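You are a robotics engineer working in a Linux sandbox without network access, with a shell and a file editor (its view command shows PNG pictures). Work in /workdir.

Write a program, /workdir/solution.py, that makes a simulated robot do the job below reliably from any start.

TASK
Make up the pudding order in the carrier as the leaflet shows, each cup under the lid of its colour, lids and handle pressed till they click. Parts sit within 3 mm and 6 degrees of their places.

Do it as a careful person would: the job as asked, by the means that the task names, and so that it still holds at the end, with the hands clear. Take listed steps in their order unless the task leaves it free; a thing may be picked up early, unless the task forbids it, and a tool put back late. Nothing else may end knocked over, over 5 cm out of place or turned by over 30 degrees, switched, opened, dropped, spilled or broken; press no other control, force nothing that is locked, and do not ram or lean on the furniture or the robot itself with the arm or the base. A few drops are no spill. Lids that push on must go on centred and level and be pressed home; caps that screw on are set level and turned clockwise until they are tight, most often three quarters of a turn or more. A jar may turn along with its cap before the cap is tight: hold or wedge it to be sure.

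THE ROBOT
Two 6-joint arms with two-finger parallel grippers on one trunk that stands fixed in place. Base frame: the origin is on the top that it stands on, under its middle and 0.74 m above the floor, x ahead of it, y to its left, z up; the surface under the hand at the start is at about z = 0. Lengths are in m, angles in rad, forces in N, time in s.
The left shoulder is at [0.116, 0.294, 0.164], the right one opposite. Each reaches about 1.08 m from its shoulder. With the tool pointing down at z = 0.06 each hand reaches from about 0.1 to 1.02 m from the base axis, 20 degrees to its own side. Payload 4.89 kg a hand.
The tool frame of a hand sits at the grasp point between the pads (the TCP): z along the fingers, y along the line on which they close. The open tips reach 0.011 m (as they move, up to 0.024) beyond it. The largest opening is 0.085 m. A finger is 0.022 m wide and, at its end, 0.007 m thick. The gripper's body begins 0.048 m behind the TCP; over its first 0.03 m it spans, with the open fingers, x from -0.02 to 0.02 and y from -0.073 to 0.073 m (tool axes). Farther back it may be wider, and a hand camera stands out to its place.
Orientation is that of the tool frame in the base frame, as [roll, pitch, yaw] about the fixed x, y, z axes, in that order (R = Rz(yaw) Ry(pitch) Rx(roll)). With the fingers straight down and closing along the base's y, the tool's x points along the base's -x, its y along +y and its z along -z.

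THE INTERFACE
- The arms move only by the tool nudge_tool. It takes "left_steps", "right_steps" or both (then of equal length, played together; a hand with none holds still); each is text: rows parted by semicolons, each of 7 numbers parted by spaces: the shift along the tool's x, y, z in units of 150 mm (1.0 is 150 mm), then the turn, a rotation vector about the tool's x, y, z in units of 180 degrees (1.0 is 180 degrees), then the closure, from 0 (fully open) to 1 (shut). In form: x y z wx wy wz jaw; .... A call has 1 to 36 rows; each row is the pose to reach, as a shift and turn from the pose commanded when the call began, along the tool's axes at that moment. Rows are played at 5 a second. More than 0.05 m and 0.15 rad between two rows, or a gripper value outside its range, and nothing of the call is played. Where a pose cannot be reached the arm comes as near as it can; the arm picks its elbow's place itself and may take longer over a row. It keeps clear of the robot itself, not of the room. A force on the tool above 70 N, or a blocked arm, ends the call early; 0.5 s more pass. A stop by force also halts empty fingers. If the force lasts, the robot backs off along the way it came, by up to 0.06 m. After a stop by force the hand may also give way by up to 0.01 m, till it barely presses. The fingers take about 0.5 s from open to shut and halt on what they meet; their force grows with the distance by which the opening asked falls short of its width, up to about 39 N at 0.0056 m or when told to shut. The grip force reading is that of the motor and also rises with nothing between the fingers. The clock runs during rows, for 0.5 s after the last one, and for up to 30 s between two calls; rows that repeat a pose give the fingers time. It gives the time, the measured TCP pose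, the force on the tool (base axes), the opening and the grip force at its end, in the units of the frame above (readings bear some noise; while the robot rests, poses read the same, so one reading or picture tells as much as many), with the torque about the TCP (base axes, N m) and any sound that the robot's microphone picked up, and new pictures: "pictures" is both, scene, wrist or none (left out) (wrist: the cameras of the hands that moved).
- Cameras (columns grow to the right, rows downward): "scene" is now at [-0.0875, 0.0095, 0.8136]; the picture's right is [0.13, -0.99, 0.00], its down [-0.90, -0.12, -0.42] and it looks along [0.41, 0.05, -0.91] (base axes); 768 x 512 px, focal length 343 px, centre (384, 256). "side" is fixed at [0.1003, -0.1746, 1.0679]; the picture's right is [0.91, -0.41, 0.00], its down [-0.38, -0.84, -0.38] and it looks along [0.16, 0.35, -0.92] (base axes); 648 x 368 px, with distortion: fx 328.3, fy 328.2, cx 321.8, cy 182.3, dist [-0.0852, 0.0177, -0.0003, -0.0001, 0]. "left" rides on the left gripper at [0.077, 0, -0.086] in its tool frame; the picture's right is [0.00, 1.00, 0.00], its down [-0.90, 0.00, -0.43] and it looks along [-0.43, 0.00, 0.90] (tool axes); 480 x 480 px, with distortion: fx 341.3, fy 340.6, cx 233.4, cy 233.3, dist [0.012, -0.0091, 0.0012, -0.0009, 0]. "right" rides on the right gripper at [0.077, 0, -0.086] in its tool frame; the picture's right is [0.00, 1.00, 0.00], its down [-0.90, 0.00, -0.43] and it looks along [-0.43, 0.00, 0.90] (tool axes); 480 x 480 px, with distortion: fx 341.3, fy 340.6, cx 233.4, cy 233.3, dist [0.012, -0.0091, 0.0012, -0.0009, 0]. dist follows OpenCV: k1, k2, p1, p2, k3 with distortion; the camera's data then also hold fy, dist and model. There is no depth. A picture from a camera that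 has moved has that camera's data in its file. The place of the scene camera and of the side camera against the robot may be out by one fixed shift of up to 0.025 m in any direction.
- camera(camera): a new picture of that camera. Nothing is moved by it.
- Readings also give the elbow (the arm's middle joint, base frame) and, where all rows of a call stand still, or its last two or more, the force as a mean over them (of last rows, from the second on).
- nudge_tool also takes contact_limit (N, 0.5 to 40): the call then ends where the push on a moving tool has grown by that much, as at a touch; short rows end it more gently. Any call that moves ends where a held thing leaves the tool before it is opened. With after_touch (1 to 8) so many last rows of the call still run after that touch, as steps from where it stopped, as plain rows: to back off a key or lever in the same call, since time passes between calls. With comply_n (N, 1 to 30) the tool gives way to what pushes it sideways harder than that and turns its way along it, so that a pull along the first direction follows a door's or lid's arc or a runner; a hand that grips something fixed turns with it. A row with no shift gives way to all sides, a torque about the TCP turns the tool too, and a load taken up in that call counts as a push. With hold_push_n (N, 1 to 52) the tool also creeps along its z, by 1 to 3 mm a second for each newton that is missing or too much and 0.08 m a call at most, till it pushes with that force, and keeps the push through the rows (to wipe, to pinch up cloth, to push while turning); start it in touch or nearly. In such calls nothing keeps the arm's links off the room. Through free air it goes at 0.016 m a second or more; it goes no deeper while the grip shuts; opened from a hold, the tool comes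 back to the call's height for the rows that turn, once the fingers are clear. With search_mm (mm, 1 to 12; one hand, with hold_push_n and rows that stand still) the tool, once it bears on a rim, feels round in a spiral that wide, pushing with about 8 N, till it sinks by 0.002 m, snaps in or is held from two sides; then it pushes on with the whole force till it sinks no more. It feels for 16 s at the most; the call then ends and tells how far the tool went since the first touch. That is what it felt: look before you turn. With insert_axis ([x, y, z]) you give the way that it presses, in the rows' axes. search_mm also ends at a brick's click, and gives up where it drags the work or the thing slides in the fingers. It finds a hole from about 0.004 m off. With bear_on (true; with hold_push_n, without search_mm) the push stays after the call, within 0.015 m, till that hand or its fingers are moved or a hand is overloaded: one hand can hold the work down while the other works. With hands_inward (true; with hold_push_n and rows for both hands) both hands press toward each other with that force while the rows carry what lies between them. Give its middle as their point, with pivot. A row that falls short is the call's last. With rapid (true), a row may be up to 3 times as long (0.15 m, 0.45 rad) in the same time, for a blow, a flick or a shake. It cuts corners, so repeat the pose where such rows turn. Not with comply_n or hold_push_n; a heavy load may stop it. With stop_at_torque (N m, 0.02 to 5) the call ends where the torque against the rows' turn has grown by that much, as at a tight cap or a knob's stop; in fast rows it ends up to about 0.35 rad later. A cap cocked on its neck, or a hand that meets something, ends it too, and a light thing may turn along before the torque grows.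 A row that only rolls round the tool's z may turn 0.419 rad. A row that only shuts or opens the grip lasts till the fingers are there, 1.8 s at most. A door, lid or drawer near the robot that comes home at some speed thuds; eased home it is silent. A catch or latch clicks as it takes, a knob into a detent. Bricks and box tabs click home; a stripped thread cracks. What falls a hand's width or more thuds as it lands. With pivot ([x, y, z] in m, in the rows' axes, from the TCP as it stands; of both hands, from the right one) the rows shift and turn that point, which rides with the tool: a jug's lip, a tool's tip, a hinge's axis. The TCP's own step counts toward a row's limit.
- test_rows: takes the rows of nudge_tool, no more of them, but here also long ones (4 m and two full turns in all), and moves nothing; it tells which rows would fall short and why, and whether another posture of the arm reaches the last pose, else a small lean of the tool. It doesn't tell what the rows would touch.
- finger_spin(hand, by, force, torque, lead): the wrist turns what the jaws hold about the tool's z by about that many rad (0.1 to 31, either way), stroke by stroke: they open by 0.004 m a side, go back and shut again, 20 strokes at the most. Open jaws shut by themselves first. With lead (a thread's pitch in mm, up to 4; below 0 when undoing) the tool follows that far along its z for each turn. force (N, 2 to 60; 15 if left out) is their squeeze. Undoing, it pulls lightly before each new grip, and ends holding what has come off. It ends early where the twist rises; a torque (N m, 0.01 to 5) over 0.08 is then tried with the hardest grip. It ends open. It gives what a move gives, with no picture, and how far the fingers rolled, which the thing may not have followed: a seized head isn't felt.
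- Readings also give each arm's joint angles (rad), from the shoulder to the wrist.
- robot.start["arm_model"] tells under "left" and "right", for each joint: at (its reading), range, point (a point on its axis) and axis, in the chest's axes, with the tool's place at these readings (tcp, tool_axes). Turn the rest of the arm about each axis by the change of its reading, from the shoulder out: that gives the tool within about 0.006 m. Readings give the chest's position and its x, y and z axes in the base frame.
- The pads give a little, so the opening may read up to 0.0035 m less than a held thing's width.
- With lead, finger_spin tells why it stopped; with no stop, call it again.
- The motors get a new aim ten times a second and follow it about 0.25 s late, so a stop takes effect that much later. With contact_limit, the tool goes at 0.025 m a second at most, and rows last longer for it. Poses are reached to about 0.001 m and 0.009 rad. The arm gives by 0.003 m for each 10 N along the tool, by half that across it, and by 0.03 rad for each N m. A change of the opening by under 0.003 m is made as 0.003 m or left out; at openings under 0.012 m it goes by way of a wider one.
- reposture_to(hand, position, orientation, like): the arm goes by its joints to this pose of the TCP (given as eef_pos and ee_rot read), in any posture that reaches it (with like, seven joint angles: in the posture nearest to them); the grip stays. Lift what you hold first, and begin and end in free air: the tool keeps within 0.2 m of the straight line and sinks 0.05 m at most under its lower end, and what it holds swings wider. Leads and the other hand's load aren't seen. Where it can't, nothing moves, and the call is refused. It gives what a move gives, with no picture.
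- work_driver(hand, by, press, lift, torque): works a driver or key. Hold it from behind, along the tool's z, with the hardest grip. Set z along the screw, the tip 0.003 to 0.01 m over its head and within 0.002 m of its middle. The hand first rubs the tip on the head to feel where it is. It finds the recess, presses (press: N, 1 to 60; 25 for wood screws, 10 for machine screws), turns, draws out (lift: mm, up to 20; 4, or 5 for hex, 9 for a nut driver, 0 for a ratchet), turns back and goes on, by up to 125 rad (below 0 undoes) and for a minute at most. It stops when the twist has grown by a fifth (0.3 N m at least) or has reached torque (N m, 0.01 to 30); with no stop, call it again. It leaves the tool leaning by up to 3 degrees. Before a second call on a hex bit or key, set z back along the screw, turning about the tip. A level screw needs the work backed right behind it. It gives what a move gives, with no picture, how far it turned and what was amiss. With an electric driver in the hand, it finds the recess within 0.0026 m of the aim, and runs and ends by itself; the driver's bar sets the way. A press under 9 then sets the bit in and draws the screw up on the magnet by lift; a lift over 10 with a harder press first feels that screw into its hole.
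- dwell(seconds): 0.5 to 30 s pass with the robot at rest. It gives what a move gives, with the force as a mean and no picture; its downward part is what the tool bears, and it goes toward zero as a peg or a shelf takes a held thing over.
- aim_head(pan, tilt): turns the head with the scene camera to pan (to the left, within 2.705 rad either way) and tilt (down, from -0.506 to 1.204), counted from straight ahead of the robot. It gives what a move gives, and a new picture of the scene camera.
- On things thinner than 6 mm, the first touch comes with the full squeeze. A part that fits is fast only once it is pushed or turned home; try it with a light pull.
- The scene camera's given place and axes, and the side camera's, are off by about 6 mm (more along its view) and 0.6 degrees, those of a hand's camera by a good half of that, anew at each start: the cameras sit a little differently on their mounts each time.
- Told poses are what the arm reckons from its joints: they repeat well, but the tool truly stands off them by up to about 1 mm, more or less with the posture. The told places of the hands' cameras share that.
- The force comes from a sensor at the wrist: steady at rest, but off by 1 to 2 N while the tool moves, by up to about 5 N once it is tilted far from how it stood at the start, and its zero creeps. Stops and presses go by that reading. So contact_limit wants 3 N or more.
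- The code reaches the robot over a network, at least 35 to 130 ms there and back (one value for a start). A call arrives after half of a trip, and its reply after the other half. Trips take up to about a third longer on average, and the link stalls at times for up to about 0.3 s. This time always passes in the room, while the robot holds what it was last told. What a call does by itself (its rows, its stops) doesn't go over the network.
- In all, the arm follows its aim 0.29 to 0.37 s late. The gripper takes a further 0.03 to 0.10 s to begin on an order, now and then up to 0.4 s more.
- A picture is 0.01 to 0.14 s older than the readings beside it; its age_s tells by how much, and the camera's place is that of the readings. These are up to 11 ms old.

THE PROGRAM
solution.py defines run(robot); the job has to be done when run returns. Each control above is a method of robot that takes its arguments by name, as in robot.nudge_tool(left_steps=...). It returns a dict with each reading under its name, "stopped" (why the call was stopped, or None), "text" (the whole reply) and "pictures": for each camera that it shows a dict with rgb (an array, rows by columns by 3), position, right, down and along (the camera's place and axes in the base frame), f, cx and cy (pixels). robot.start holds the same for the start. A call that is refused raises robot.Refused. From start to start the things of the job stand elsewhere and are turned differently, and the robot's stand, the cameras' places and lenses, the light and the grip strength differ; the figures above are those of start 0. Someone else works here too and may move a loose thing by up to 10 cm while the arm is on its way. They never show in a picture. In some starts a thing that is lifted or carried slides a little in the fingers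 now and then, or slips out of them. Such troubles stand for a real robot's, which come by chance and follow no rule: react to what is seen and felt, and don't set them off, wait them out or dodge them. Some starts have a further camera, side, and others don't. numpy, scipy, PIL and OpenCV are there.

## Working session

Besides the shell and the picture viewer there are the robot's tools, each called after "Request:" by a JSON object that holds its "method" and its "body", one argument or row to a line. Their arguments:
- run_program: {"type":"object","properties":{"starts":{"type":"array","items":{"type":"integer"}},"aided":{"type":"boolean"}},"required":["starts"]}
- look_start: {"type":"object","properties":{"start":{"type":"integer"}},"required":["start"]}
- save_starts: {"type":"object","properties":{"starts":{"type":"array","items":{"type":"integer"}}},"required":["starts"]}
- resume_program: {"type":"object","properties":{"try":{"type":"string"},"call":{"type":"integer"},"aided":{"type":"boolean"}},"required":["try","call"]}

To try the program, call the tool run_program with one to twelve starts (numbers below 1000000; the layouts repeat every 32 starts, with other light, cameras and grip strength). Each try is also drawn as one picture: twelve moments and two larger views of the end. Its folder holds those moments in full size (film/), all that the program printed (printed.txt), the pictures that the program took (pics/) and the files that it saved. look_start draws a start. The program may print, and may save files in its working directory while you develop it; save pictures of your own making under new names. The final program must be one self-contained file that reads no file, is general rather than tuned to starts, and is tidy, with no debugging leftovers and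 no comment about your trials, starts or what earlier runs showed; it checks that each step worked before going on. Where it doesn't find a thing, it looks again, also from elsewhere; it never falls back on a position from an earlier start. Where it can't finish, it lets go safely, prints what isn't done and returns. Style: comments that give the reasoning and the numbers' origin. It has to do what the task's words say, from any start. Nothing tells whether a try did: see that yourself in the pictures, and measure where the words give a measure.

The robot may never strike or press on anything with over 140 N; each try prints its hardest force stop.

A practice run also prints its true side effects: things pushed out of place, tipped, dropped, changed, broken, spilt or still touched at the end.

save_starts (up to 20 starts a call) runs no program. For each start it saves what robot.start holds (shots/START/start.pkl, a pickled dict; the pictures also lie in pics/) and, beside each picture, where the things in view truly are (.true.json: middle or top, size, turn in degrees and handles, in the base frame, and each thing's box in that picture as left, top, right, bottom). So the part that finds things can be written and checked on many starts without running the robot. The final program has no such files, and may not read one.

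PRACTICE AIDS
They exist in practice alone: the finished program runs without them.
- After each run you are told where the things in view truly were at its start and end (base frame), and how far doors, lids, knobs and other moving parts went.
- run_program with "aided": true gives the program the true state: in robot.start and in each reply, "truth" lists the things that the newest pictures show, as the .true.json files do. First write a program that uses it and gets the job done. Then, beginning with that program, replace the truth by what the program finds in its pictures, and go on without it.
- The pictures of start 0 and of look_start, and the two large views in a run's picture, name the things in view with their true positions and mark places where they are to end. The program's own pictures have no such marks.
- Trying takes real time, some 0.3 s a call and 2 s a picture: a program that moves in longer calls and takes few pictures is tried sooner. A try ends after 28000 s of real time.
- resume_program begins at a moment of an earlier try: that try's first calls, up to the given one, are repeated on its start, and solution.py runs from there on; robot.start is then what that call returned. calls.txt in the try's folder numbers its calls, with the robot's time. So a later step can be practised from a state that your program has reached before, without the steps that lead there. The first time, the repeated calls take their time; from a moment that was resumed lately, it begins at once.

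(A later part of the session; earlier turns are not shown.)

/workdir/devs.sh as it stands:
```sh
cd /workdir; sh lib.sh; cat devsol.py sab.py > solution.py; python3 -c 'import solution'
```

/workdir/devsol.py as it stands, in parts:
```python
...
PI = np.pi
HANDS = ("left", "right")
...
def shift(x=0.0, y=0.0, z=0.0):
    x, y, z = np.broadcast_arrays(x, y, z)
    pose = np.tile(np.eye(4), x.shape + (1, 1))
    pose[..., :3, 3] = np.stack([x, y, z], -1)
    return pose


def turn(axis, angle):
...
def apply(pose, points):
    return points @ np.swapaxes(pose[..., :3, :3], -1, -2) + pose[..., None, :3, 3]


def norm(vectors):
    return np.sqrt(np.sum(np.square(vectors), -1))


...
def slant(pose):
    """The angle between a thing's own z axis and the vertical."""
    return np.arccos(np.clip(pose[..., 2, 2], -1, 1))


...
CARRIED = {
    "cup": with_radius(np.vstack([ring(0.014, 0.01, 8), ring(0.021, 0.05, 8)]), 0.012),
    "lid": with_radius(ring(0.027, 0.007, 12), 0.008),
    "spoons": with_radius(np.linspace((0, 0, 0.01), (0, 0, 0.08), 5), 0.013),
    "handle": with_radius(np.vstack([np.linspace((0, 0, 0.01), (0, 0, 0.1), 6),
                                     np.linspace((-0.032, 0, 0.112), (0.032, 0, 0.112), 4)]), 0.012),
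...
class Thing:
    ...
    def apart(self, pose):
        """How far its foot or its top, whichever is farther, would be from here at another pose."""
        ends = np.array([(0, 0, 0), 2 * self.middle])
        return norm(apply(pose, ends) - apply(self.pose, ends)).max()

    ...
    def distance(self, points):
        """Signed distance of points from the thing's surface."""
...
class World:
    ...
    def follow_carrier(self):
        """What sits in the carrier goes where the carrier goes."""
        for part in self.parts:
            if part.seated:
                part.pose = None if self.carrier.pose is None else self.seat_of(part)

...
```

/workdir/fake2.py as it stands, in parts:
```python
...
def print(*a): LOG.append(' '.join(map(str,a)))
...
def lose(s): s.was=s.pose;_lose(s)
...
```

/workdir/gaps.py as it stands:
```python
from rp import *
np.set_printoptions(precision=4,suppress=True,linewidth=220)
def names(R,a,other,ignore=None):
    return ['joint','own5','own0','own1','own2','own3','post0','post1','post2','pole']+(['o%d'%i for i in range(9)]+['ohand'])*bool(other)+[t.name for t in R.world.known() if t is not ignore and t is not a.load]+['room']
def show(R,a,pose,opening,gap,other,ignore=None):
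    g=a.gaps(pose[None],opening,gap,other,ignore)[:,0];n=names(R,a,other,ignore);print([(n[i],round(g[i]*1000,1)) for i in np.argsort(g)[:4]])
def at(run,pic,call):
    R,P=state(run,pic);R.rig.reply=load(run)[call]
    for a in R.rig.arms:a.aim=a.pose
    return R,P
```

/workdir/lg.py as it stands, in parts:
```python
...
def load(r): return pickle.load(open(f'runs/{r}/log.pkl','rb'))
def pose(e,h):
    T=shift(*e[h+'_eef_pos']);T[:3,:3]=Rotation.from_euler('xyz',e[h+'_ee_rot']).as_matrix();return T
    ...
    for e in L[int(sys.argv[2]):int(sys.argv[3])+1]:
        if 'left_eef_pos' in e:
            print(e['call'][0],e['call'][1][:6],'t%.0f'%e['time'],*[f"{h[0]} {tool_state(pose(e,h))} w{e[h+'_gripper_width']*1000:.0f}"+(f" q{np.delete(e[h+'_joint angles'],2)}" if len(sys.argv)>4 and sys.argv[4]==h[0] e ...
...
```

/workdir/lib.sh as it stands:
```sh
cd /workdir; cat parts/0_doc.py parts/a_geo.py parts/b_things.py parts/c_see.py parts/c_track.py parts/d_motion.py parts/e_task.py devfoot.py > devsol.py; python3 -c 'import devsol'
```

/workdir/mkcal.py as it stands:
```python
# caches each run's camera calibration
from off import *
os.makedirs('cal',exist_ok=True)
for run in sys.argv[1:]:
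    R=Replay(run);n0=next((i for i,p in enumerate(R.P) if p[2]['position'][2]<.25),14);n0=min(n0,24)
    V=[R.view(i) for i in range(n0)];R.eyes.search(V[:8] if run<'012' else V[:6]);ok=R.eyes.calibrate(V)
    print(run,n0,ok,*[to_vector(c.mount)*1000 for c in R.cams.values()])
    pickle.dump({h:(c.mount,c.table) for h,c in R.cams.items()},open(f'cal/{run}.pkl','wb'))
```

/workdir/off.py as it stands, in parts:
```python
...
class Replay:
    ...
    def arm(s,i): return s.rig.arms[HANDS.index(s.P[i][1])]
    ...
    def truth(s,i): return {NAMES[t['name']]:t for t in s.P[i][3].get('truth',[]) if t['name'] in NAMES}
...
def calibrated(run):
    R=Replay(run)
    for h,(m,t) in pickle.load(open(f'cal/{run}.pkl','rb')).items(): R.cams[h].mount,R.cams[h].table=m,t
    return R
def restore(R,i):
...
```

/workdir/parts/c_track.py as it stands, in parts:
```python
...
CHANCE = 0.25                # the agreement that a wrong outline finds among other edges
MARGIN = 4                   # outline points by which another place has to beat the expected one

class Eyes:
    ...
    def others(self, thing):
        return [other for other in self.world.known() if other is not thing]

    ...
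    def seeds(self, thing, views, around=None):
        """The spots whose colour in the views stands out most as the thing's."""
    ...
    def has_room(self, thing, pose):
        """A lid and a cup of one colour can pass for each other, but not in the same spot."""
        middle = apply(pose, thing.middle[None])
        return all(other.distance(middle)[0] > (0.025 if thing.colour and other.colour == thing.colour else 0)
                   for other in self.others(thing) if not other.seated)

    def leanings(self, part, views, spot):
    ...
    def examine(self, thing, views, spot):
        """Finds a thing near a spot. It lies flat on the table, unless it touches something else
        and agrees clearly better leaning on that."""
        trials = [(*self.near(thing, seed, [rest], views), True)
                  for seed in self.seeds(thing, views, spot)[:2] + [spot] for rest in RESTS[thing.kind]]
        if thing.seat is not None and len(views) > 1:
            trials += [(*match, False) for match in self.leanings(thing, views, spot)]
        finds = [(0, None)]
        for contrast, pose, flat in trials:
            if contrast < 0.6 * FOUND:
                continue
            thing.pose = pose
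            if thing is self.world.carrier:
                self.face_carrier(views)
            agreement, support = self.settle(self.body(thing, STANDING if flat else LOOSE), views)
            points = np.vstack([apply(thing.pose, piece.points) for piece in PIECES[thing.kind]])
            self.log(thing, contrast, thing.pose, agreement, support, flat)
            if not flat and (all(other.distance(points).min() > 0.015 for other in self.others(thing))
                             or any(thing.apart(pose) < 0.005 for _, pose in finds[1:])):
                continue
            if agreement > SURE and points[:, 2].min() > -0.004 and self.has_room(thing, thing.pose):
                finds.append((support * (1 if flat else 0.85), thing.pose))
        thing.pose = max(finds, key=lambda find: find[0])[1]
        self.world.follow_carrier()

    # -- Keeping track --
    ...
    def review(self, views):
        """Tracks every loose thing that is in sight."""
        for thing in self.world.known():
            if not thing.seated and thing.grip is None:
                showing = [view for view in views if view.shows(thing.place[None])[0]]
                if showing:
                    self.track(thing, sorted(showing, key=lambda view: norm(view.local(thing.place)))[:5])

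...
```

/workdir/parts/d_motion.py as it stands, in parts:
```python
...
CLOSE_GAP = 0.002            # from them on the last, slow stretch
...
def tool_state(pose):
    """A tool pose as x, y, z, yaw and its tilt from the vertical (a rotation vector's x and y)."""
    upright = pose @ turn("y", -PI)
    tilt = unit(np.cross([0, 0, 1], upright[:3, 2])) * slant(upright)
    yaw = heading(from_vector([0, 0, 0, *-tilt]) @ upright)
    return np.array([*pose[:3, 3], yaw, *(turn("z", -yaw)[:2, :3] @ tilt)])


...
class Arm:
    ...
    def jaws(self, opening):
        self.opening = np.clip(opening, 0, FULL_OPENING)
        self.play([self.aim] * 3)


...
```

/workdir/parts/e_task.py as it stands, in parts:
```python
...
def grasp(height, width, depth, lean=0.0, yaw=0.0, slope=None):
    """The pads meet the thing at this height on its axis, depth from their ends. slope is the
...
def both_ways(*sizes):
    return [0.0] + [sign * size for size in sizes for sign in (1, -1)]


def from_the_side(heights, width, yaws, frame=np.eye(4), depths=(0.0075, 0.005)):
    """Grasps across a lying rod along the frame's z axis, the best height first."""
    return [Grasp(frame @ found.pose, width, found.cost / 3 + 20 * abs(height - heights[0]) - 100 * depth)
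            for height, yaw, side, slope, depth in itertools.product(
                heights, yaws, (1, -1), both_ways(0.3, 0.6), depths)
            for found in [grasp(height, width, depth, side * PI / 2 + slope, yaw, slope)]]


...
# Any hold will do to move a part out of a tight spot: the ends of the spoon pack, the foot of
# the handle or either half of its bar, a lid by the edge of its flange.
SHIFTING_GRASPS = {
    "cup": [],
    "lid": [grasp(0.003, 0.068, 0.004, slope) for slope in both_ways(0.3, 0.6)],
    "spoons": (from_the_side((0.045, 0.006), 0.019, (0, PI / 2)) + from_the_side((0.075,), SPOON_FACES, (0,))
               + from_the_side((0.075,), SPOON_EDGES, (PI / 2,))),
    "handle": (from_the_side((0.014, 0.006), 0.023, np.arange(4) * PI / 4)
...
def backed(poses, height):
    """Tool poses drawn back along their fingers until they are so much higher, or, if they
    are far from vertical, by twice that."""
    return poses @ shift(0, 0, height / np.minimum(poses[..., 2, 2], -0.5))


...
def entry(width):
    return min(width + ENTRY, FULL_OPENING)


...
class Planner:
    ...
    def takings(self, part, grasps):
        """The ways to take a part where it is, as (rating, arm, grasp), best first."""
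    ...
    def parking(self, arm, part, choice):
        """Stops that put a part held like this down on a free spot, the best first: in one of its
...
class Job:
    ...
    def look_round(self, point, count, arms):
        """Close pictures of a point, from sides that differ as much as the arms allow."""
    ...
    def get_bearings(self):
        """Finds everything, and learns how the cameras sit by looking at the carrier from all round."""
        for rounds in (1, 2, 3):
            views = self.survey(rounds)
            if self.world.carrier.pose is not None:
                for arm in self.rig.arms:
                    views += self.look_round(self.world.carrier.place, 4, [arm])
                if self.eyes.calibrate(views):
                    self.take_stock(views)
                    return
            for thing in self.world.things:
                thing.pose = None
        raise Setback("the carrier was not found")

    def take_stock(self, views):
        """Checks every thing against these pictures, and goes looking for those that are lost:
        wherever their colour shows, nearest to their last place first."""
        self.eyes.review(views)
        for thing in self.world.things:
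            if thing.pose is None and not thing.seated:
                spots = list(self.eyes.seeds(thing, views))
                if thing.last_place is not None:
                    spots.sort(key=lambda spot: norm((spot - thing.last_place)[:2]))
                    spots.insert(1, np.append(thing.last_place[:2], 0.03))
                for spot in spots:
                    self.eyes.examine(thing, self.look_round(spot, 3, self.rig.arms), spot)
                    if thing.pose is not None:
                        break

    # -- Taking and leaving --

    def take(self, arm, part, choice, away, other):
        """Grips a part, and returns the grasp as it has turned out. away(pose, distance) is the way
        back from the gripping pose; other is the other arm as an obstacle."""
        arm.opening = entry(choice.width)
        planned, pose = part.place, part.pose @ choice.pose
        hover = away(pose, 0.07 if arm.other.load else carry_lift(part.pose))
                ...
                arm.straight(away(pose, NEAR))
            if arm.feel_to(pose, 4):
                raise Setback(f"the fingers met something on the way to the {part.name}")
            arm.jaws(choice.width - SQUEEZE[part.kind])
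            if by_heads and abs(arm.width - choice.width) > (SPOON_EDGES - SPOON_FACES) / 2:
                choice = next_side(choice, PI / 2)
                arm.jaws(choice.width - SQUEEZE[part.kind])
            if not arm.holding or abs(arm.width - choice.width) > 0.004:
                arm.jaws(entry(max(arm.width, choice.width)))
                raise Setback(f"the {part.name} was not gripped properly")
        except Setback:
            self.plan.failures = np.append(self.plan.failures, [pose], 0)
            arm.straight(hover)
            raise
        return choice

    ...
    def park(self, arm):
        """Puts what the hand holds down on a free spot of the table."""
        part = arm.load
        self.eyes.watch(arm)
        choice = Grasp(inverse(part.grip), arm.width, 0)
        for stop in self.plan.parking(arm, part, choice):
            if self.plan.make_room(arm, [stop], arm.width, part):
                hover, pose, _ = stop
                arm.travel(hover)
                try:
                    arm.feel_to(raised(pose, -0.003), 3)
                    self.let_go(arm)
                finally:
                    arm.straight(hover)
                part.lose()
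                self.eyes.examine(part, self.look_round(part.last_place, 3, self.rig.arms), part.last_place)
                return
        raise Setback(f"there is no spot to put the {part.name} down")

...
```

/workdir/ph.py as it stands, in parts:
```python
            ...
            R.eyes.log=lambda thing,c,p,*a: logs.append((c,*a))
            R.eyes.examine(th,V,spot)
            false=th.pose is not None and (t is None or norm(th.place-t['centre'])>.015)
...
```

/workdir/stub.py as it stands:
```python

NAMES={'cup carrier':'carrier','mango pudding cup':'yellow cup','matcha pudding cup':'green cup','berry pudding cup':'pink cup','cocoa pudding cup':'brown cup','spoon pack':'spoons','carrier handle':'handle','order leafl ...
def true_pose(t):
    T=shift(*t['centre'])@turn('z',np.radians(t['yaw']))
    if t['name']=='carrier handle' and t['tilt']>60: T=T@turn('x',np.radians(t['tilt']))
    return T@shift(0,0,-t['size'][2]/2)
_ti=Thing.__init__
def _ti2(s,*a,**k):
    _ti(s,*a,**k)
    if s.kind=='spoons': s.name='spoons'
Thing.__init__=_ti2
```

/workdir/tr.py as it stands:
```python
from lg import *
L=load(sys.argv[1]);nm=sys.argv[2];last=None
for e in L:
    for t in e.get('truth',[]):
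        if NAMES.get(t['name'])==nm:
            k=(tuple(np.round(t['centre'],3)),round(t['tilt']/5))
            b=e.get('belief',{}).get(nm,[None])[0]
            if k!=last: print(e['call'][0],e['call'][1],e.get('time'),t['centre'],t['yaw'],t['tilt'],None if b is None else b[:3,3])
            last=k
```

```bash
cd /workdir && python3 - <<'E'
def sub(f,a,b):
    s=open(f).read(); assert s.count(a)==1,(f,a,s.count(a)); open(f,'w').write(s.replace(a,b))
f='parts/c_track.py'
sub(f,'''        """A lid and a cup of one colour can pass for each other, but not in the same spot."""
        middle = apply(pose, thing.middle[None])
        return all(other.distance(middle)[0] > (0.025 if thing.colour and other.colour == thing.colour else 0)
                   for other in self.others(thing) if not other.seated)
''','''        """Nothing reaches into another thing, save into the carrier's holes. A lid and a cup of one
        colour can pass for each other, so on the table they have to be well apart."""
        middle = apply(pose, thing.middle[None])
        core = apply(pose, CARRIED[thing.kind][:, :3]) if thing.kind in CARRIED else middle
        for other in self.others(thing):
            twins = thing.colour and other.colour == thing.colour and not other.seated
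            if other.distance(middle)[0] < (0.025 if twins else 0):
                return False
            if other.seated and other.distance(core).min() < -0.002:
                return False
        return True
''')
sub(f,'''        and agrees clearly better leaning on that."""''','''        and agrees clearly better leaning on that. Returns the support and the pose, or 0 and None."""''')
sub(f,'''        thing.pose = max(finds, key=lambda find: find[0])[1]
        self.world.follow_carrier()
''','''        thing.pose = None
        self.world.follow_carrier()
        return max(finds, key=lambda find: find[0])
''')
f='parts/e_task.py'
sub(f,'''        """Checks every thing against these pictures, and goes looking for those that are lost:
        wherever their colour shows, nearest to their last place first."""
        self.eyes.review(views)
        for thing in self.world.things:
            if thing.pose is None and not thing.seated:
                spots = list(self.eyes.seeds(thing, views))
                if thing.last_place is not None:
                    spots.sort(key=lambda spot: norm((spot - thing.last_place)[:2]))
                    spots.insert(1, np.append(thing.last_place[:2], 0.03))
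                for spot in spots:
                    self.eyes.examine(thing, self.look_round(spot, 3, self.rig.arms), spot)
                    if thing.pose is not None:
                        break
''','''        """Checks every thing against these pictures, and goes looking for those that are lost:
        wherever their colour shows, nearest to their last place first."""
        self.eyes.review(views)
        for thing in self.world.things:
            if thing.pose is None and not thing.seated:
                spots = list(self.eyes.seeds(thing, views))
                if thing.last_place is not None:
                    spots.sort(key=lambda spot: norm((spot - thing.last_place)[:2]))
                    spots.insert(1, np.append(thing.last_place[:2], 0.03))
                self.look_for(thing, spots)

    def look_for(self, thing, spots):
        """Looks closely at one spot after another, until a find leaves no doubt; else takes the best."""
        finds = [(0, None)]
        for spot in spots:
            finds.append(self.eyes.examine(thing, self.look_round(spot, 3, self.rig.arms), spot))
            if finds[-1][0] > CONVINCING:
                break
        thing.pose = max(finds, key=lambda find: find[0])[1]
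        self.world.follow_carrier()
''')
sub(f,"                self.eyes.examine(part, self.look_round(part.last_place, 3, self.rig.arms), part.last_place)\n","                self.look_for(part, [part.last_place])\n")
sub(f,'''                arm.jaws(entry(max(arm.width, choice.width)))
''','''                arm.jaws(entry(max(arm.width, choice.width)))
                if part.grip is None:
                    part.lose()
''')
sub('parts/c_track.py','MARGIN = 4 ','CONVINCING = 55              # of support in three close views; wrong finds stay under 50\nMARGIN = 4 ')
E
sed -i 's/R.eyes.examine(th,V,spot)/_,th.pose=R.eyes.examine(th,V,spot)/' ex.py ph.py; grep -n examine stub*.py fake2.py fuzz.py
cat > ex2.py <<'E'
from ex import *
runs=[f[:-4] for f in sorted(os.listdir('cal')) if f[:3]>='013'][int(sys.argv[1])::2]
for run in runs:
    R=calibrated(run);P=R.P
    for i in range(20,len(P)-1):
        a,b=P[i][3]['belief'],P[i+1][3]['belief']
        for nm in a:
            if a[nm][0] is None and b[nm][0] is not None and not a[nm][2]:
                idx=[i-2,i-1,i];V=[restore(R,k) for k in idx];th=R.by[nm];t=next((R.truth(k)[nm] for k in idx if nm in R.truth(k)),None)
                spot=apply(b[nm][0],th.middle[None])[0]+(.01,-.01,0)
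                s,th.pose=R.eyes.examine(th,V,spot)
                print(run,P[i][0],nm,'support %.0f'%s,'err',None if th.pose is None or t is None else round(norm(th.place-t['centre'])*1000,1),'tilt',t and t['tilt'],flush=True)
E
export OMP_NUM_THREADS=1; (timeout 560 python3 ex2.py 0 > /tmp/p0.txt 2>&1 & timeout 560 python3 ex2.py 1 > /tmp/p1.txt 2>&1; wait); cat /tmp/p0.txt /tmp/p1.txt | sort -k3,4 | cut -c5-
```

```text
stub_eyes.py:26:    def examine(s,thing,views): s.search(views)
fake2.py:36:def examine(s,th,views,spot):
fake2.py:40:Eyes.examine=examine
start86 98 brown cup support 0 err None tilt 0
start102 146 brown cup support 127 err 0.4 tilt 0
start102 175 brown cup support 125 err 0.4 tilt 0
start86 98 brown lid support 102 err 0.8 tilt 0
start99 312 brown lid support 170 err 0.2 tilt 0
start86 98 carrier support 447 err 1.1 tilt 0
start64 115 green cup support 161 err 1.5 tilt 0
start77 88 green cup support 171 err 0.2 tilt 0
start86 98 green cup support 0 err None tilt 0
start100 119 green cup support 134 err 0.8 tilt 67
start100 92 green cup support 138 err 0.7 tilt 67
start79 252 green lid support 166 err 0.5 tilt 0
start86 98 green lid support 0 err None tilt 0
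start99 229 green lid support 142 err 1.0 tilt 12
start73 344 handle support 242 err 1.5 tilt 92
start73 423 handle support 190 err 0.9 tilt 75
start84 425 handle support 203 err 1.2 tilt 92
start84 456 handle support 200 err 0.6 tilt 92
start86 98 handle support 150 err 1.6 tilt 92
start102 503 handle support 240 err 0.8 tilt 92
start86 98 holder support 102 err None tilt None
start86 98 leaflet support 0 err None tilt 0
start71 112 pink cup support 168 err 0.7 tilt 0
start78 111 pink cup support 174 err 0.7 tilt 0
start86 98 pink cup support 0 err None tilt 0
start94 105 pink cup support 155 err 0.5 tilt 0
start78 247 pink lid support 171 err 0.2 tilt 0
start86 98 pink lid support 123 err 1.5 tilt 0
start101 218 pink lid support 172 err 1.0 tilt 0
start102 287 pink lid support 166 err 0.4 tilt 180
start102 322 pink lid support 170 err 0.9 tilt 180
start102 364 pink lid support 170 err 0.5 tilt 0
start142 221 pink lid support 153 err 0.1 tilt 0
start71 392 spoons support 177 err 0.9 tilt 90
start84 273 spoons support 118 err 0.3 tilt 0
start86 98 spoons support 0 err None tilt 0
start100 325 spoons support 219 err 0.9 tilt 90
start100 349 spoons support 64 err 1.0 tilt 0
start137 309 spoons support 192 err 1.1 tilt 90
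start86 98 yellow cup support 0 err None tilt 0
start98 76 yellow cup support 151 err 0.9 tilt 0
start129 70 yellow cup support 148 err 0.5 tilt 0
start137 74 yellow cup support 163 err 1.8 tilt 0
start69 161 yellow lid support 178 err 0.3 tilt 0
start86 98 yellow lid support 176 err 1.0 tilt 0
start94 189 yellow lid support 136 err 1.2 tilt 34
start94 229 yellow lid support 178 err 1.2 tilt 0
start99 172 yellow lid support 148 err 0.2 tilt 16
```

```bash
cd /workdir && sed -i 's/^CONVINCING = 55 .*/CONVINCING = 80              # of support in three close views; true finds have about 150, wrong ones under 50/' parts/c_track.py && sed -n 30,42p fake2.py
```

```text
Eyes.watch=lambda s,arm,thing=None:None
Eyes.misfit=lambda s,part,views:np.zeros(6)
Eyes.search=Eyes.review=lambda s,views:None
_lose=Thing.lose
def lose(s): s.was=s.pose;_lose(s)
Thing.lose=lose
def examine(s,th,views,spot):
    p=th.was;c=apply(p,th.middle[None])[0]
    r=min((turn('z',a)@r@sp for r in RESTS[th.kind] for sp in th.spins[:24] for a in np.arange(36)*PI/18),key=lambda r:np.linalg.norm(r[:3,:3]-p[:3,:3]))
    th.pose=shift(*(c-apply(r,th.middle[None])[0])[:2])@r
Eyes.examine=examine
_lift=Job.lift
def lift(self,arm,part,choice):
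```

```bash
cd /workdir && sed -i 's/^    th.pose=shift(\*(c-apply(r,th.middle\[None\])\[0\])\[:2\])@r/    return 100,shift(*(c-apply(r,th.middle[None])[0])[:2])@r/' fake2.py && sed -i 's/^SAB=.*/SAB=dict(drop=dict(cup=.12,lid=.2,spoons=.6,handle=.6),bias=.7,carrier=.06,flip=.08)/' sab.py && sh devs.sh
```

```text
(no output)
```

Request:
{"method": "run_program", "body": {
  "starts": [169,165,167,148,150,143],
  "aided": true
}}

```text
start 169: the program ran to its end; ended at 769 s after 365 calls; force stops 0; side effects: none; picture: runs/018_start169/film.png
truly, at the start (base frame, m): cup carrier middle [0.216, 0.006, 0.015], turned -85.0 degrees; mango pudding cup middle [0.405, 0.471, 0.03], turned -84.0 degrees; matcha pudding cup middle [0.438, 0.383, 0.03], turned -4.0 degrees; berry pudding cup middle [0.384, 0.262, 0.03], turned 157.0 degrees; cocoa pudding cup middle [0.208, 0.181, 0.03], turned 70.0 degrees; spoon pack middle [0.187, 0.342, 0.044], turned -87.0 degrees; yellow pudding lid middle [0.385, -0.132, 0.008], turned 177.0 degrees; green pudding lid middle [0.176, -0.162, 0.008], turned -25.0 degrees; pink pudding lid middle [0.287, -0.168, 0.008], turned -170.0 degrees; brown pudding lid middle [0.476, -0.267, 0.008], turned -34.0 degrees; carrier handle middle [0.3, -0.462, 0.012], turned -10.0 degrees; order leaflet middle [0.619, 0.057, 0.133], turned -91.0 degrees
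truly, at the end (base frame, m): cup carrier middle [0.218, 0.008, 0.015], turned -85.0 degrees; mango pudding cup middle [0.26, 0.059, 0.034], turned -80.0 degrees; matcha pudding cup middle [0.268, -0.035, 0.034], turned -57.0 degrees; berry pudding cup middle [0.167, 0.05, 0.034], turned -43.0 degrees; cocoa pudding cup middle [0.176, -0.042, 0.034], turned -161.0 degrees; spoon pack middle [0.14, 0.0, 0.048], turned -85.0 degrees; yellow pudding lid middle [0.26, 0.059, 0.068], turned -140.0 degrees; green pudding lid middle [0.268, -0.035, 0.068], turned 48.0 degrees; pink pudding lid middle [0.167, 0.05, 0.068], turned -62.0 degrees; brown pudding lid middle [0.176, -0.042, 0.068], turned -163.0 degrees; carrier handle middle [0.218, 0.008, 0.064], turned -85.0 degrees
The order is made up.

start 165: the program ran to its end; ended at 1032 s after 485 calls; force stops 0; side effects: none; picture: runs/018_start165/film.png
truly, at the start (base frame, m): cup carrier middle [0.346, 0.126, 0.015], turned 170.0 degrees; mango pudding cup middle [0.118, 0.292, 0.03], turned -82.0 degrees; matcha pudding cup middle [0.319, 0.317, 0.03], turned 162.0 degrees; berry pudding cup middle [0.423, 0.411, 0.03], turned 166.0 degrees; cocoa pudding cup middle [0.363, 0.556, 0.03], turned 96.0 degrees; spoon pack middle [0.442, 0.486, 0.044], turned -70.0 degrees; yellow pudding lid middle [0.145, -0.229, 0.008], turned 168.0 degrees; green pudding lid middle [0.281, -0.053, 0.008], turned -145.0 degrees; pink pudding lid middle [0.537, -0.171, 0.008], turned -88.0 degrees; brown pudding lid middle [0.091, 0.077, 0.008], turned -88.0 degrees; carrier handle middle [0.348, -0.284, 0.011], turned 155.0 degrees; order leaflet middle [0.643, 0.135, 0.133], turned -94.0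 degrees; handle holder middle [0.31, -0.265, 0.01], turned 90.0 degrees; red tape gun middle [0.264, 1.074, 0.029], turned 10.0 degrees
truly, at the end (base frame, m): cup carrier middle [0.345, 0.126, 0.015], turned 171.0 degrees; mango pudding cup middle [0.382, 0.073, 0.034], turned 119.0 degrees; matcha pudding cup middle [0.292, 0.087, 0.034], turned -65.0 degrees; berry pudding cup middle [0.397, 0.163, 0.034], turned 165.0 degrees; cocoa pudding cup middle [0.306, 0.178, 0.034], turned 166.0 degrees; spoon pack middle [0.356, 0.201, 0.048], turned -9.0 degrees; yellow pudding lid middle [0.382, 0.073, 0.068], turned -150.0 degrees; green pudding lid middle [0.292, 0.087, 0.068], turned 151.0 degrees; pink pudding lid middle [0.397, 0.163, 0.068], turned -65.0 degrees; brown pudding lid middle [0.306, 0.178, 0.068], turned 119.0 degrees; carrier handle middle [0.345, 0.126, 0.064], turned -9.0 degrees
The order is made up.

start 167: the program ran to its end; ended at 849 s after 436 calls; force stops 0; side effects: none; picture: runs/018_start167/film.png
truly, at the start (base frame, m): cup carrier middle [0.292, 0.046, 0.015], turned -88.0 degrees; mango pudding cup middle [0.31, 0.217, 0.03], turned 152.0 degrees; matcha pudding cup middle [0.479, 0.087, 0.03], turned 27.0 degrees; berry pudding cup middle [0.248, 0.324, 0.03], turned -178.0 degrees; cocoa pudding cup middle [0.367, 0.348, 0.03], turned 22.0 degrees; spoon pack middle [0.223, 0.423, 0.044], turned -114.0 degrees; yellow pudding lid middle [0.466, -0.037, 0.008], turned -87.0 degrees; green pudding lid middle [0.133, -0.003, 0.008], turned 83.0 degrees; pink pudding lid middle [0.309, -0.148, 0.008], turned -156.0 degrees; brown pudding lid middle [0.415, -0.218, 0.008], turned 3.0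 degrees; carrier handle middle [0.083, -0.157, 0.011], turned -146.0 degrees; order leaflet middle [0.641, -0.015, 0.133], turned -89.0 degrees; handle holder middle [0.31, -0.315, 0.01], turned 90.0 degrees
truly, at the end (base frame, m): cup carrier middle [0.289, 0.047, 0.015], turned -87.0 degrees; mango pudding cup middle [0.332, 0.095, 0.034], turned 166.0 degrees; matcha pudding cup middle [0.338, 0.004, 0.034], turned 6.0 degrees; berry pudding cup middle [0.241, 0.091, 0.034], turned -132.0 degrees; cocoa pudding cup middle [0.247, -0.003, 0.034], turned -113.0 degrees; spoon pack middle [0.212, 0.041, 0.048], turned -87.0 degrees; yellow pudding lid middle [0.332, 0.095, 0.068], turned -99.0 degrees; green pudding lid middle [0.338, 0.004, 0.068], turned 100.0 degrees; pink pudding lid middle [0.241, 0.091, 0.068], turned -73.0 degrees; brown pudding lid middle [0.247, -0.003, 0.068], turned -19.0 degrees; carrier handle middle [0.289, 0.047, 0.064], turned 94.0 degrees
The order is made up.

start 148: the program ran to its end; ended at 1511 s after 750 calls; force stops 0; side effects: none; picture: runs/018_start148/film.png
truly, at the start (base frame, m): cup carrier middle [0.337, 0.042, 0.015], turned -88.0 degrees; mango pudding cup middle [0.13, 0.14, 0.03], turned -49.0 degrees; matcha pudding cup middle [0.248, 0.204, 0.03], turned -175.0 degrees; berry pudding cup middle [0.502, 0.357, 0.03], turned 38.0 degrees; cocoa pudding cup middle [0.138, 0.005, 0.03], turned -93.0 degrees; spoon pack middle [0.269, 0.405, 0.044], turned -104.0 degrees; yellow pudding lid middle [0.311, -0.262, 0.008], turned -87.0 degrees; green pudding lid middle [0.092, -0.132, 0.008], turned -135.0 degrees; pink pudding lid middle [0.148, -0.305, 0.008], turned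 51.0 degrees; brown pudding lid middle [0.267, -0.148, 0.008], turned -161.0 degrees; carrier handle middle [0.489, -0.324, 0.012], turned 78.0 degrees; order leaflet middle [0.595, 0.026, 0.133], turned -77.0 degrees; handle holder middle [0.422, -0.34, 0.01], turned 113.0 degrees
truly, at the end (base frame, m): cup carrier middle [0.332, 0.043, 0.015], turned -87.0 degrees; mango pudding cup middle [0.375, 0.093, 0.034], turned 145.0 degrees; matcha pudding cup middle [0.381, 0.001, 0.034], turned 95.0 degrees; berry pudding cup middle [0.283, 0.087, 0.034], turned 145.0 degrees; cocoa pudding cup middle [0.29, -0.006, 0.034], turned -173.0 degrees; spoon pack middle [0.255, 0.039, 0.048], turned 93.0 degrees; yellow pudding lid middle [0.375, 0.093, 0.068], turned -31.0 degrees; green pudding lid middle [0.381, 0.001, 0.068], turned -103.0 degrees; pink pudding lid middle [0.283, 0.087, 0.068], turned -63.0 degrees; brown pudding lid middle [0.29, -0.006, 0.068], turned 159.0 degrees; carrier handle middle [0.332, 0.043, 0.064], turned 94.0 degrees
The order is made up.

start 150: the program ran to its end; ended at 1215 s after 579 calls; force stops 0; side effects: none; picture: runs/018_start150/film.png
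truly, at the start (base frame, m): cup carrier middle [0.275, -0.059, 0.015], turned -169.0 degrees; mango pudding cup middle [0.346, 0.114, 0.03], turned 164.0 degrees; matcha pudding cup middle [0.317, 0.457, 0.03], turned -131.0 degrees; berry pudding cup middle [0.043, 0.227, 0.03], turned -67.0 degrees; cocoa pudding cup middle [0.401, 0.232, 0.03], turned -139.0 degrees; spoon pack middle [0.261, 0.328, 0.044], turned -73.0 degrees; yellow pudding lid middle [0.254, -0.269, 0.008], turned -90.0 degrees; green pudding lid middle [0.459, 0.076, 0.008], turned -86.0 degrees; pink pudding lid middle [0.443, -0.169, 0.008], turned 18.0 degrees; brown pudding lid middle [0.423, -0.319, 0.008], turned -48.0 degrees; carrier handle middle [0.233, -0.407, 0.011], turned 65.0 degrees; order leaflet middle [0.618, 0.022, 0.133], turned -88.0 degrees; handle holder middle [0.31, -0.365, 0.01], turned 90.0 degrees
truly, at the end (base frame, m): cup carrier middle [0.275, -0.059, 0.015], turned -169.0 degrees; mango pudding cup middle [0.329, -0.096, 0.034], turned 146.0 degrees; matcha pudding cup middle [0.238, -0.114, 0.034], turned 77.0 degrees; berry pudding cup middle [0.311, -0.005, 0.034], turned -86.0 degrees; cocoa pudding cup middle [0.221, -0.024, 0.034], turned -173.0 degrees; spoon pack middle [0.261, 0.328, 0.044], turned -73.0 degrees; yellow pudding lid middle [0.329, -0.096, 0.068], turned -76.0 degrees; green pudding lid middle [0.238, -0.114, 0.068], turned -177.0 degrees; pink pudding lid middle [0.311, -0.005, 0.068], turned 45.0 degrees; brown pudding lid middle [0.273, -0.058, 0.059], turned -154.0 degrees; carrier handle middle [0.233, -0.407, 0.011], turned 65.0 degrees
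Stopping: no more tries are left for the brown lid.
Not done: brown lid, spoons, handle.

start 143: the program ran to its end; ended at 723 s after 375 calls; force stops 0; side effects: none; picture: runs/018_start143/film.png
truly, at the start (base frame, m): cup carrier middle [0.286, 0.033, 0.015], turned 15.0 degrees; mango pudding cup middle [0.202, 0.44, 0.03], turned 20.0 degrees; matcha pudding cup middle [0.172, 0.282, 0.03], turned -174.0 degrees; berry pudding cup middle [0.26, 0.213, 0.03], turned -17.0 degrees; cocoa pudding cup middle [0.406, 0.329, 0.03], turned 158.0 degrees; spoon pack middle [0.333, 0.346, 0.044], turned -81.0 degrees; yellow pudding lid middle [0.439, -0.227, 0.008], turned 160.0 degrees; green pudding lid middle [0.111, 0.012, 0.008], turned 19.0 degrees; pink pudding lid middle [0.065, -0.17, 0.008], turned -107.0 degrees; brown pudding lid middle [0.286, -0.147, 0.008], turned 23.0 degrees; carrier handle middle [0.318, -0.437, 0.011], turned -139.0 degrees; order leaflet middle [0.581, 0.06, 0.133], turned -86.0 degrees; handle holder middle [0.26, -0.365, 0.01], turned 90.0 degrees
truly, at the end (base frame, m): cup carrier middle [0.287, 0.032, 0.015], turned 15.0 degrees; mango pudding cup middle [0.23, 0.065, 0.034], turned 177.0 degrees; matcha pudding cup middle [0.32, 0.089, 0.034], turned 159.0 degrees; berry pudding cup middle [0.255, -0.025, 0.034], turned 163.0 degrees; cocoa pudding cup middle [0.344, 0.001, 0.034], turned 117.0 degrees; spoon pack middle [0.307, -0.042, 0.048], turned -165.0 degrees; yellow pudding lid middle [0.23, 0.065, 0.068], turned -39.0 degrees; green pudding lid middle [0.32, 0.089, 0.068], turned -35.0 degrees; pink pudding lid middle [0.255, -0.025, 0.068], turned -154.0 degrees;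 brown pudding lid middle [0.344, 0.001, 0.068], turned 49.0 degrees; carrier handle middle [0.287, 0.032, 0.064], turned 15.0 degrees
The order is made up.
```

```bash
cd /workdir && for r in runs/018_*; do echo $r; cut -c1-130 $r/notes.txt | grep -v "held thing left"; done
```

```text
runs/018_start143
Trying again: there is no room for the fingers at the green lid.
Trying again: there is no room for the fingers at the green lid.
Trying again: there is no room for the fingers at the green lid.
The order is made up.
runs/018_start148
SAB drop yellow cup call 61
Trying again: the yellow cup slipped out of the right hand.
Trying again: there is no room for the fingers at the yellow cup.
Trying again: the yellow cup does not sit in its place.
SAB carrier
Trying again: the carrier is not where it was.
SAB bias spoons [-0.0055 -0.0019  0.    ]
Trying again: the spoons does not go in.
SAB drop spoons call 520
Trying again: the spoons slipped out of the right hand.
SAB bias handle [-0.0063  0.002   0.    ]
SAB drop handle call 612
   [call 612 t 1192.1 heard thud | None [] ]
Trying again: the handle slipped out of the left hand.
   [call 655 t 1289.9 heard None | None ['row 3 (row 3: the arm would meet the other arm; short by 0.015 m and 0.0 rad)'] ]
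Trying again: the right arm fell short of a pose.
Trying again: the handle slipped out of the left hand.
The order is made up.
runs/018_start150
SAB drop brown cup call 120
   [call 120 t 260.9 heard thud | None [] ]
Trying again: the brown cup slipped out of the left hand.
SAB flip green lid call 206
   [call 207 t 431.0 heard thud | None [] ]
Trying again: the green lid slipped out of the left hand.
Trying again: the green lid cannot be seated as it is held.
SAB drop brown lid call 343
Trying again: the brown lid slipped out of the right hand.
Trying again: no way was found to take the brown lid to its place.
Trying again: no way was found to take the brown lid to its place.
Trying again: no way was found to take the brown lid to its place.
Trying again: no way was found to take the brown lid to its place.
Trying again: no way was found to take the brown lid to its place.
Trying again: no way was found to take the brown lid to its place.
Trying again: no way was found to take the brown lid to its place.
Stopping: no more tries are left for the brown lid.
Not done: brown lid, spoons, handle.
runs/018_start165
SAB carrier
Trying again: the carrier is not where it was.
Trying again: there is no room for the fingers at the brown lid.
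Trying again: there is no room for the fingers at the brown lid.
SAB bias spoons [-0.0049 -0.0003  0.    ]
SAB drop handle call 391
   [call 391 t 813.5 heard thud | None [] ]
Trying again: the handle slipped out of the right hand.
Trying again: there is no room for the fingers at the handle.
The order is made up.
runs/018_start167
SAB flip yellow cup call 45
Trying again: the yellow cup slipped out of the right hand.
SAB flip brown lid call 259
   [call 260 t 489.9 heard thud | None [] ]
Trying again: the brown lid slipped out of the right hand.
Trying again: the spoons is not where it was.
The order is made up.
runs/018_start169
SAB drop green lid call 172
Trying again: the green lid slipped out of the left hand.
SAB bias handle [0.0041 0.0019 0.    ]
The order is made up.
```

```bash
cd /workdir && ls runs | tail -7 && python3 mkcal.py 018_start150 018_start143 018_start165 018_start148 2>&1 | cut -c1-40; python3 tr.py 018_start150 "brown lid" | tail -3
```

```text
017_start12
018_start143
018_start148
018_start150
018_start165
018_start167
018_start169
018_start150 14 True [ 1.51 -1.82  3.23 
018_start143 15 True [ 1.59 -2.02 -4.95 
018_start165 14 True [ 1.1   1.99 -0.17 
018_start148 20 True [ 0.13 -1.17 -1.39 
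341 nudge_tool 707.0 [0.423, -0.318, 0.008] -48.0 0 None
342 nudge_tool 708.8 [0.424, -0.318, 0.098] -48.0 0 None
343 nudge_tool 715.4 [0.273, -0.058, 0.059] -154.0 112 None
```

View /workdir/runs/018_start150/film.png

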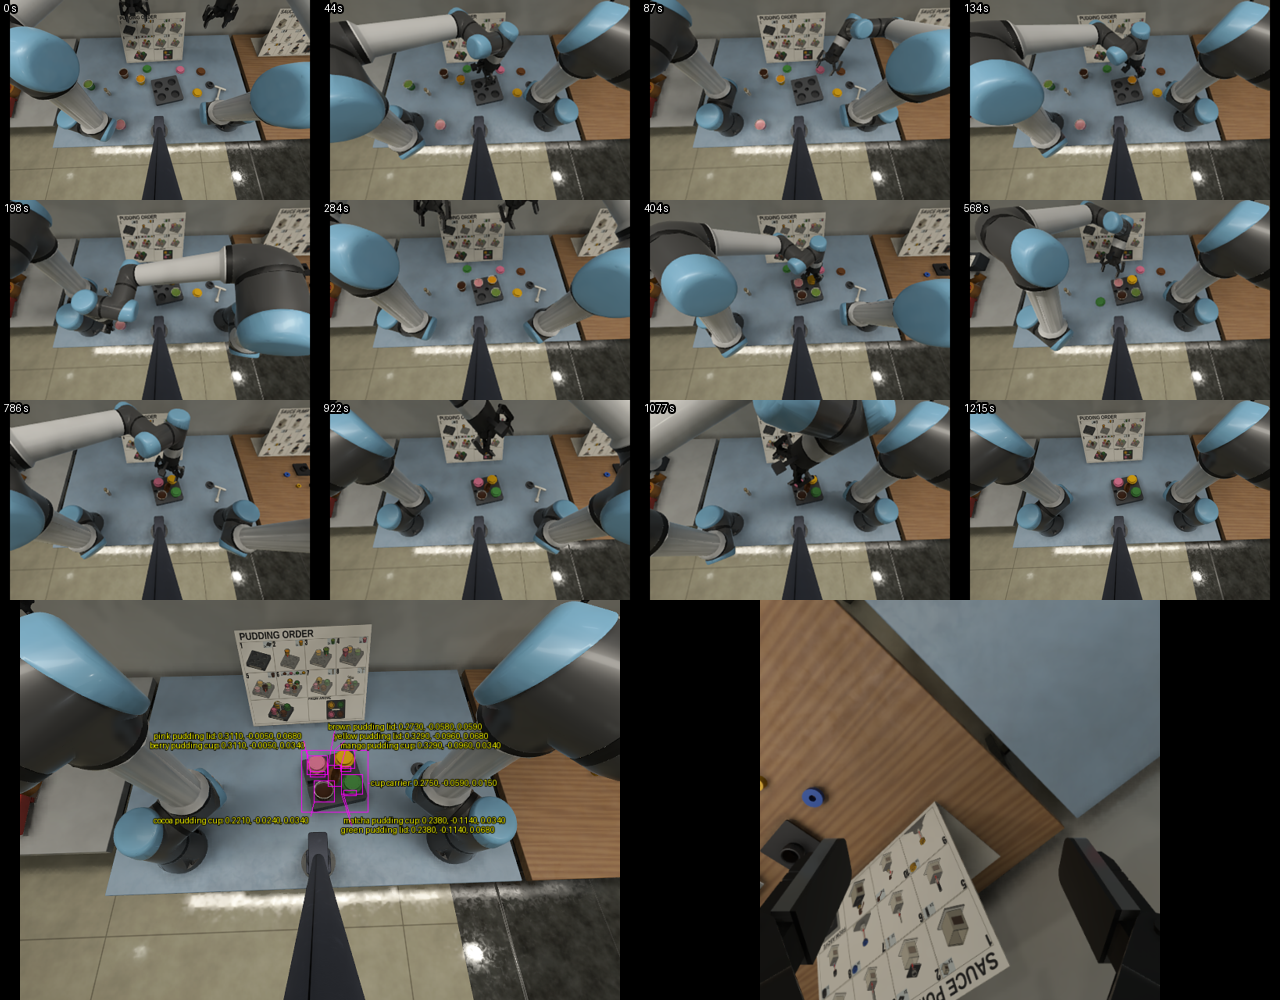

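```bash
cd /workdir && python3 - <<'E'
def sub(f,a,b):
    s=open(f).read(); assert s.count(a)==1,(f,a,s.count(a)); open(f,'w').write(s.replace(a,b))
f='parts/e_task.py'
sub(f,'''# the handle or either half of its bar, a lid by the edge of its flange.''','''# the handle or either half of its bar, a lid by its flange or, standing on edge, by its faces.''')
sub(f,'''    "lid": [grasp(0.003, 0.068, 0.004, slope) for slope in both_ways(0.3, 0.6)],
''','''    "lid": ([grasp(0.003, 0.068, 0.004, slope) for slope in both_ways(0.3, 0.6)]
            + from_the_side((0,), 0.016, (PI / 2,), shift(0, 0, 0.008) @ turn("y", PI / 2), (-0.008, -0.018))),
''')
E
python3 - <<'E'
from gaps import *
from lg import pose
L=load('018_start150')
for i,e in enumerate(L):
    if i>343 and e['call'][1]=='camera' and e['belief']['brown lid'][0] is not None: break
R,P=at('018_start150',i,i-1);lid=R.by['brown lid'];print(i,lid.place,np.degrees(slant(lid.pose)))
for r,a,c in P.takings(lid,SHIFTING_GRASPS['lid'])[:4]: print(r,a.hand,c.width,tool_state(lid.pose@c.pose),len(P.parking(a,lid,c)))
for run,nm in (('018_start143','green lid'),('018_start165','brown lid'),('018_start165','handle'),('018_start148','yellow cup')):
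    L=load(run)
    for i,e in enumerate(L):
        if e['call'][1]=='camera' and not any(e['loads'].values()):
            h=e['call'][2]['camera'];b=e['belief'][nm][0]
            if b is not None and not e['belief'][nm][2] and 'left_eef_pos' in L[i-1] and norm((pose(L[i-1],h)-b)[:3,3])<.16 and norm((pose(L[i-1],h)-b)[:2,3])<.09:
                R,P=at(run,i,i-1);a=R.rig.arms[HANDS.index(h)];th=R.by[nm];p0=th.place;T=a.aim
                t=R.truth(next(k for k,p in enumerate(R.P) if p[0]==i)).get(nm)
                print(run,i,h,tool_state(T).round(3),(p0-t['centre'])*1000 if t else '',end=' ');show(R,a,backed(T,-.09 if T[2,3]>.1 else -.032),a.width,CLOSE_GAP,a.other.as_obstacle,th)
E
```

```text
378 [ 0.2741 -0.0583  0.0605] 112.33821769229456
-2.907984215319472 left 0.016 [ 0.2589 -0.0361  0.0933 -0.3279 -0.4116 -0.5489] 3
-2.907984215319477 left 0.016 [ 0.2589 -0.0361  0.0933 -0.3279 -0.4116 -0.5489] 3
-2.9871960677747262 right 0.016 [ 0.2589 -0.0361  0.0933 -0.3279 -0.4116 -0.5489] 3
-2.9871960677747307 right 0.016 [ 0.2589 -0.0361  0.0933 -0.3279 -0.4116 -0.5489] 3
018_start143 162 right [ 0.118  0.055  0.119  1.374 -0.001  0.451] [-0.8516 -0.0148  0.1039] [('post0', np.float64(5.4)), ('room', np.float64(8.4)), ('post1', np.float64(10.1)), ('yellow lid', np.float64(25.4))]
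018_start143 179 left [ 0.127 -0.005  0.119 -0.789  0.003  0.302] [-0.5647  0.2723  0.0889] [('post1', np.float64(3.7)), ('room', np.float64(8.8)), ('post0', np.float64(13.5)), ('yellow lid', np.float64(28.3))]
018_start143 197 right [ 0.122  0.036  0.118  1.13  -0.002  0.302] [-0.6217  0.3594  0.0628] [('post1', np.float64(2.7)), ('room', np.float64(8.4)), ('post0', np.float64(13.0)), ('carrier', np.float64(33.4))]
018_start143 227 right [ 0.13  -0.029  0.12   1.975 -0.003 -0.449] [-0.2713  0.0761  0.033 ] [('post1', np.float64(7.1)), ('post0', np.float64(7.7)), ('room', np.float64(8.9)), ('joint', np.float64(15.9))]
018_start143 230 right [ 0.117 -0.004  0.062  1.965  0.005 -0.452] [-0.2591 -0.2539  0.034 ] [('post1', np.float64(6.3)), ('post0', np.float64(6.3)), ('room', np.float64(9.1)), ('joint', np.float64(15.6))]
018_start165 262 left [ 0.091  0.077  0.12  -2.982 -0.002 -0.006] [-0.9645  0.3566  0.0188] [('post1', np.float64(8.0)), ('room', np.float64(11.9)), ('joint', np.float64(18.9)), ('post0', np.float64(20.5))]
018_start165 281 right [0.089 0.077 0.12  0.121 0.002 0.   ] [-0.9329  0.375   0.0114] [('post1', np.float64(3.8)), ('post0', np.float64(7.9)), ('room', np.float64(12.3)), ('post2', np.float64(15.5))]
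018_start165 283 right [ 0.091  0.077  0.06  -0.015 -0.004  0.002] [-0.24    0.4745  0.0039] [('post1', np.float64(-1.5)), ('room', np.float64(10.5)), ('post2', np.float64(16.8)), ('post0', np.float64(17.2))]
018_start165 301 left [ 0.09   0.076  0.118 -1.252  0.002 -0.002] [-1.0806  0.5026  0.0181] [('post0', np.float64(3.7)), ('post1', np.float64(7.5)), ('room', np.float64(10.7)), ('joint', np.float64(18.7))]
018_start165 303 left [ 0.09   0.078  0.061 -1.486 -0.002  0.005] [-0.8043  0.9423  0.0095] [('post1', np.float64(0.4)), ('room', np.float64(11.0)), ('post0', np.float64(14.7)), ('joint', np.float64(18.6))]
018_start165 359 right [ 0.329 -0.322  0.108  1.145 -0.002  0.04 ] [-0.8136  0.0025 -0.4089] [('room', np.float64(-5.9)), ('joint', np.float64(4.1)), ('holder', np.float64(8.4)), ('own3', np.float64(37.8))]
018_start165 362 right [ 0.329 -0.323  0.063  1.13   0.002  0.035] [ 0.0362  0.6298 -0.4069] [('joint', np.float64(6.1)), ('room', np.float64(7.0)), ('holder', np.float64(8.4)), ('own3', np.float64(44.9))]
018_start165 381 right [ 0.44  -0.28   0.107  0.002 -0.     0.042] [-0.2399  0.6627 -0.3823] [('room', np.float64(-7.9)), ('joint', np.float64(35.3)), ('own5', np.float64(76.5)), ('holder', np.float64(81.8))]
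018_start165 384 right [ 0.439 -0.28   0.062  0.002  0.002  0.033] [ 0.1139  0.9117 -0.3804] [('room', np.float64(4.8)), ('joint', np.float64(36.2)), ('own5', np.float64(76.6)), ('holder', np.float64(84.3))]
018_start165 418 right [ 0.501  0.344  0.069 -1.327  0.786 -0.239] [ 1.2425 -0.347   0.6477] [('leaflet', np.float64(-0.2)), ('room', np.float64(2.0)), ('spoons', np.float64(10.7)), ('own5', np.float64(14.9))]
018_start165 438 left [ 0.502  0.343  0.068 -1.208  0.774 -0.006] [-0.4391  0.2855  0.6562] [('leaflet', np.float64(1.3)), ('room', np.float64(2.0)), ('joint', np.float64(17.3)), ('brown lid', np.float64(40.9))]
018_start148 51 right [0.128 0.14  0.148 1.229 0.001 0.003] [-1.6806  0.5437  0.014 ] [('o2', np.float64(19.3)), ('post1', np.float64(30.9)), ('o3', np.float64(38.7)), ('room', np.float64(43.4))]
018_start148 54 right [ 0.13   0.14   0.09   1.18  -0.004 -0.003] [-0.0696 -0.6577  0.0071] [('o2', np.float64(20.2)), ('post1', np.float64(29.8)), ('o3', np.float64(40.0)), ('room', np.float64(43.1))]
018_start148 110 left [ 0.139  0.116  0.063 -3.1    0.     0.639] [-0.3922  0.0757 -0.1791] [('joint', np.float64(5.0)), ('brown cup', np.float64(7.9)), ('room', np.float64(12.9)), ('own5', np.float64(34.2))]
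018_start148 176 right [0.411 0.137 0.138 0.935 0.025 0.522] [-0.5378  0.1467  0.6039] [('carrier', np.float64(-1.9)), ('room', np.float64(29.0)), ('leaflet', np.float64(54.9)), ('green cup', np.float64(70.6))]
018_start148 178 right [0.4   0.12  0.104 0.949 0.025 0.522] [ 0.6408 -0.6889  0.5996] [('carrier', np.float64(-22.5)), ('room', np.float64(-5.6)), ('leaflet', np.float64(50.4)), ('green cup', np.float64(68.1))]
```

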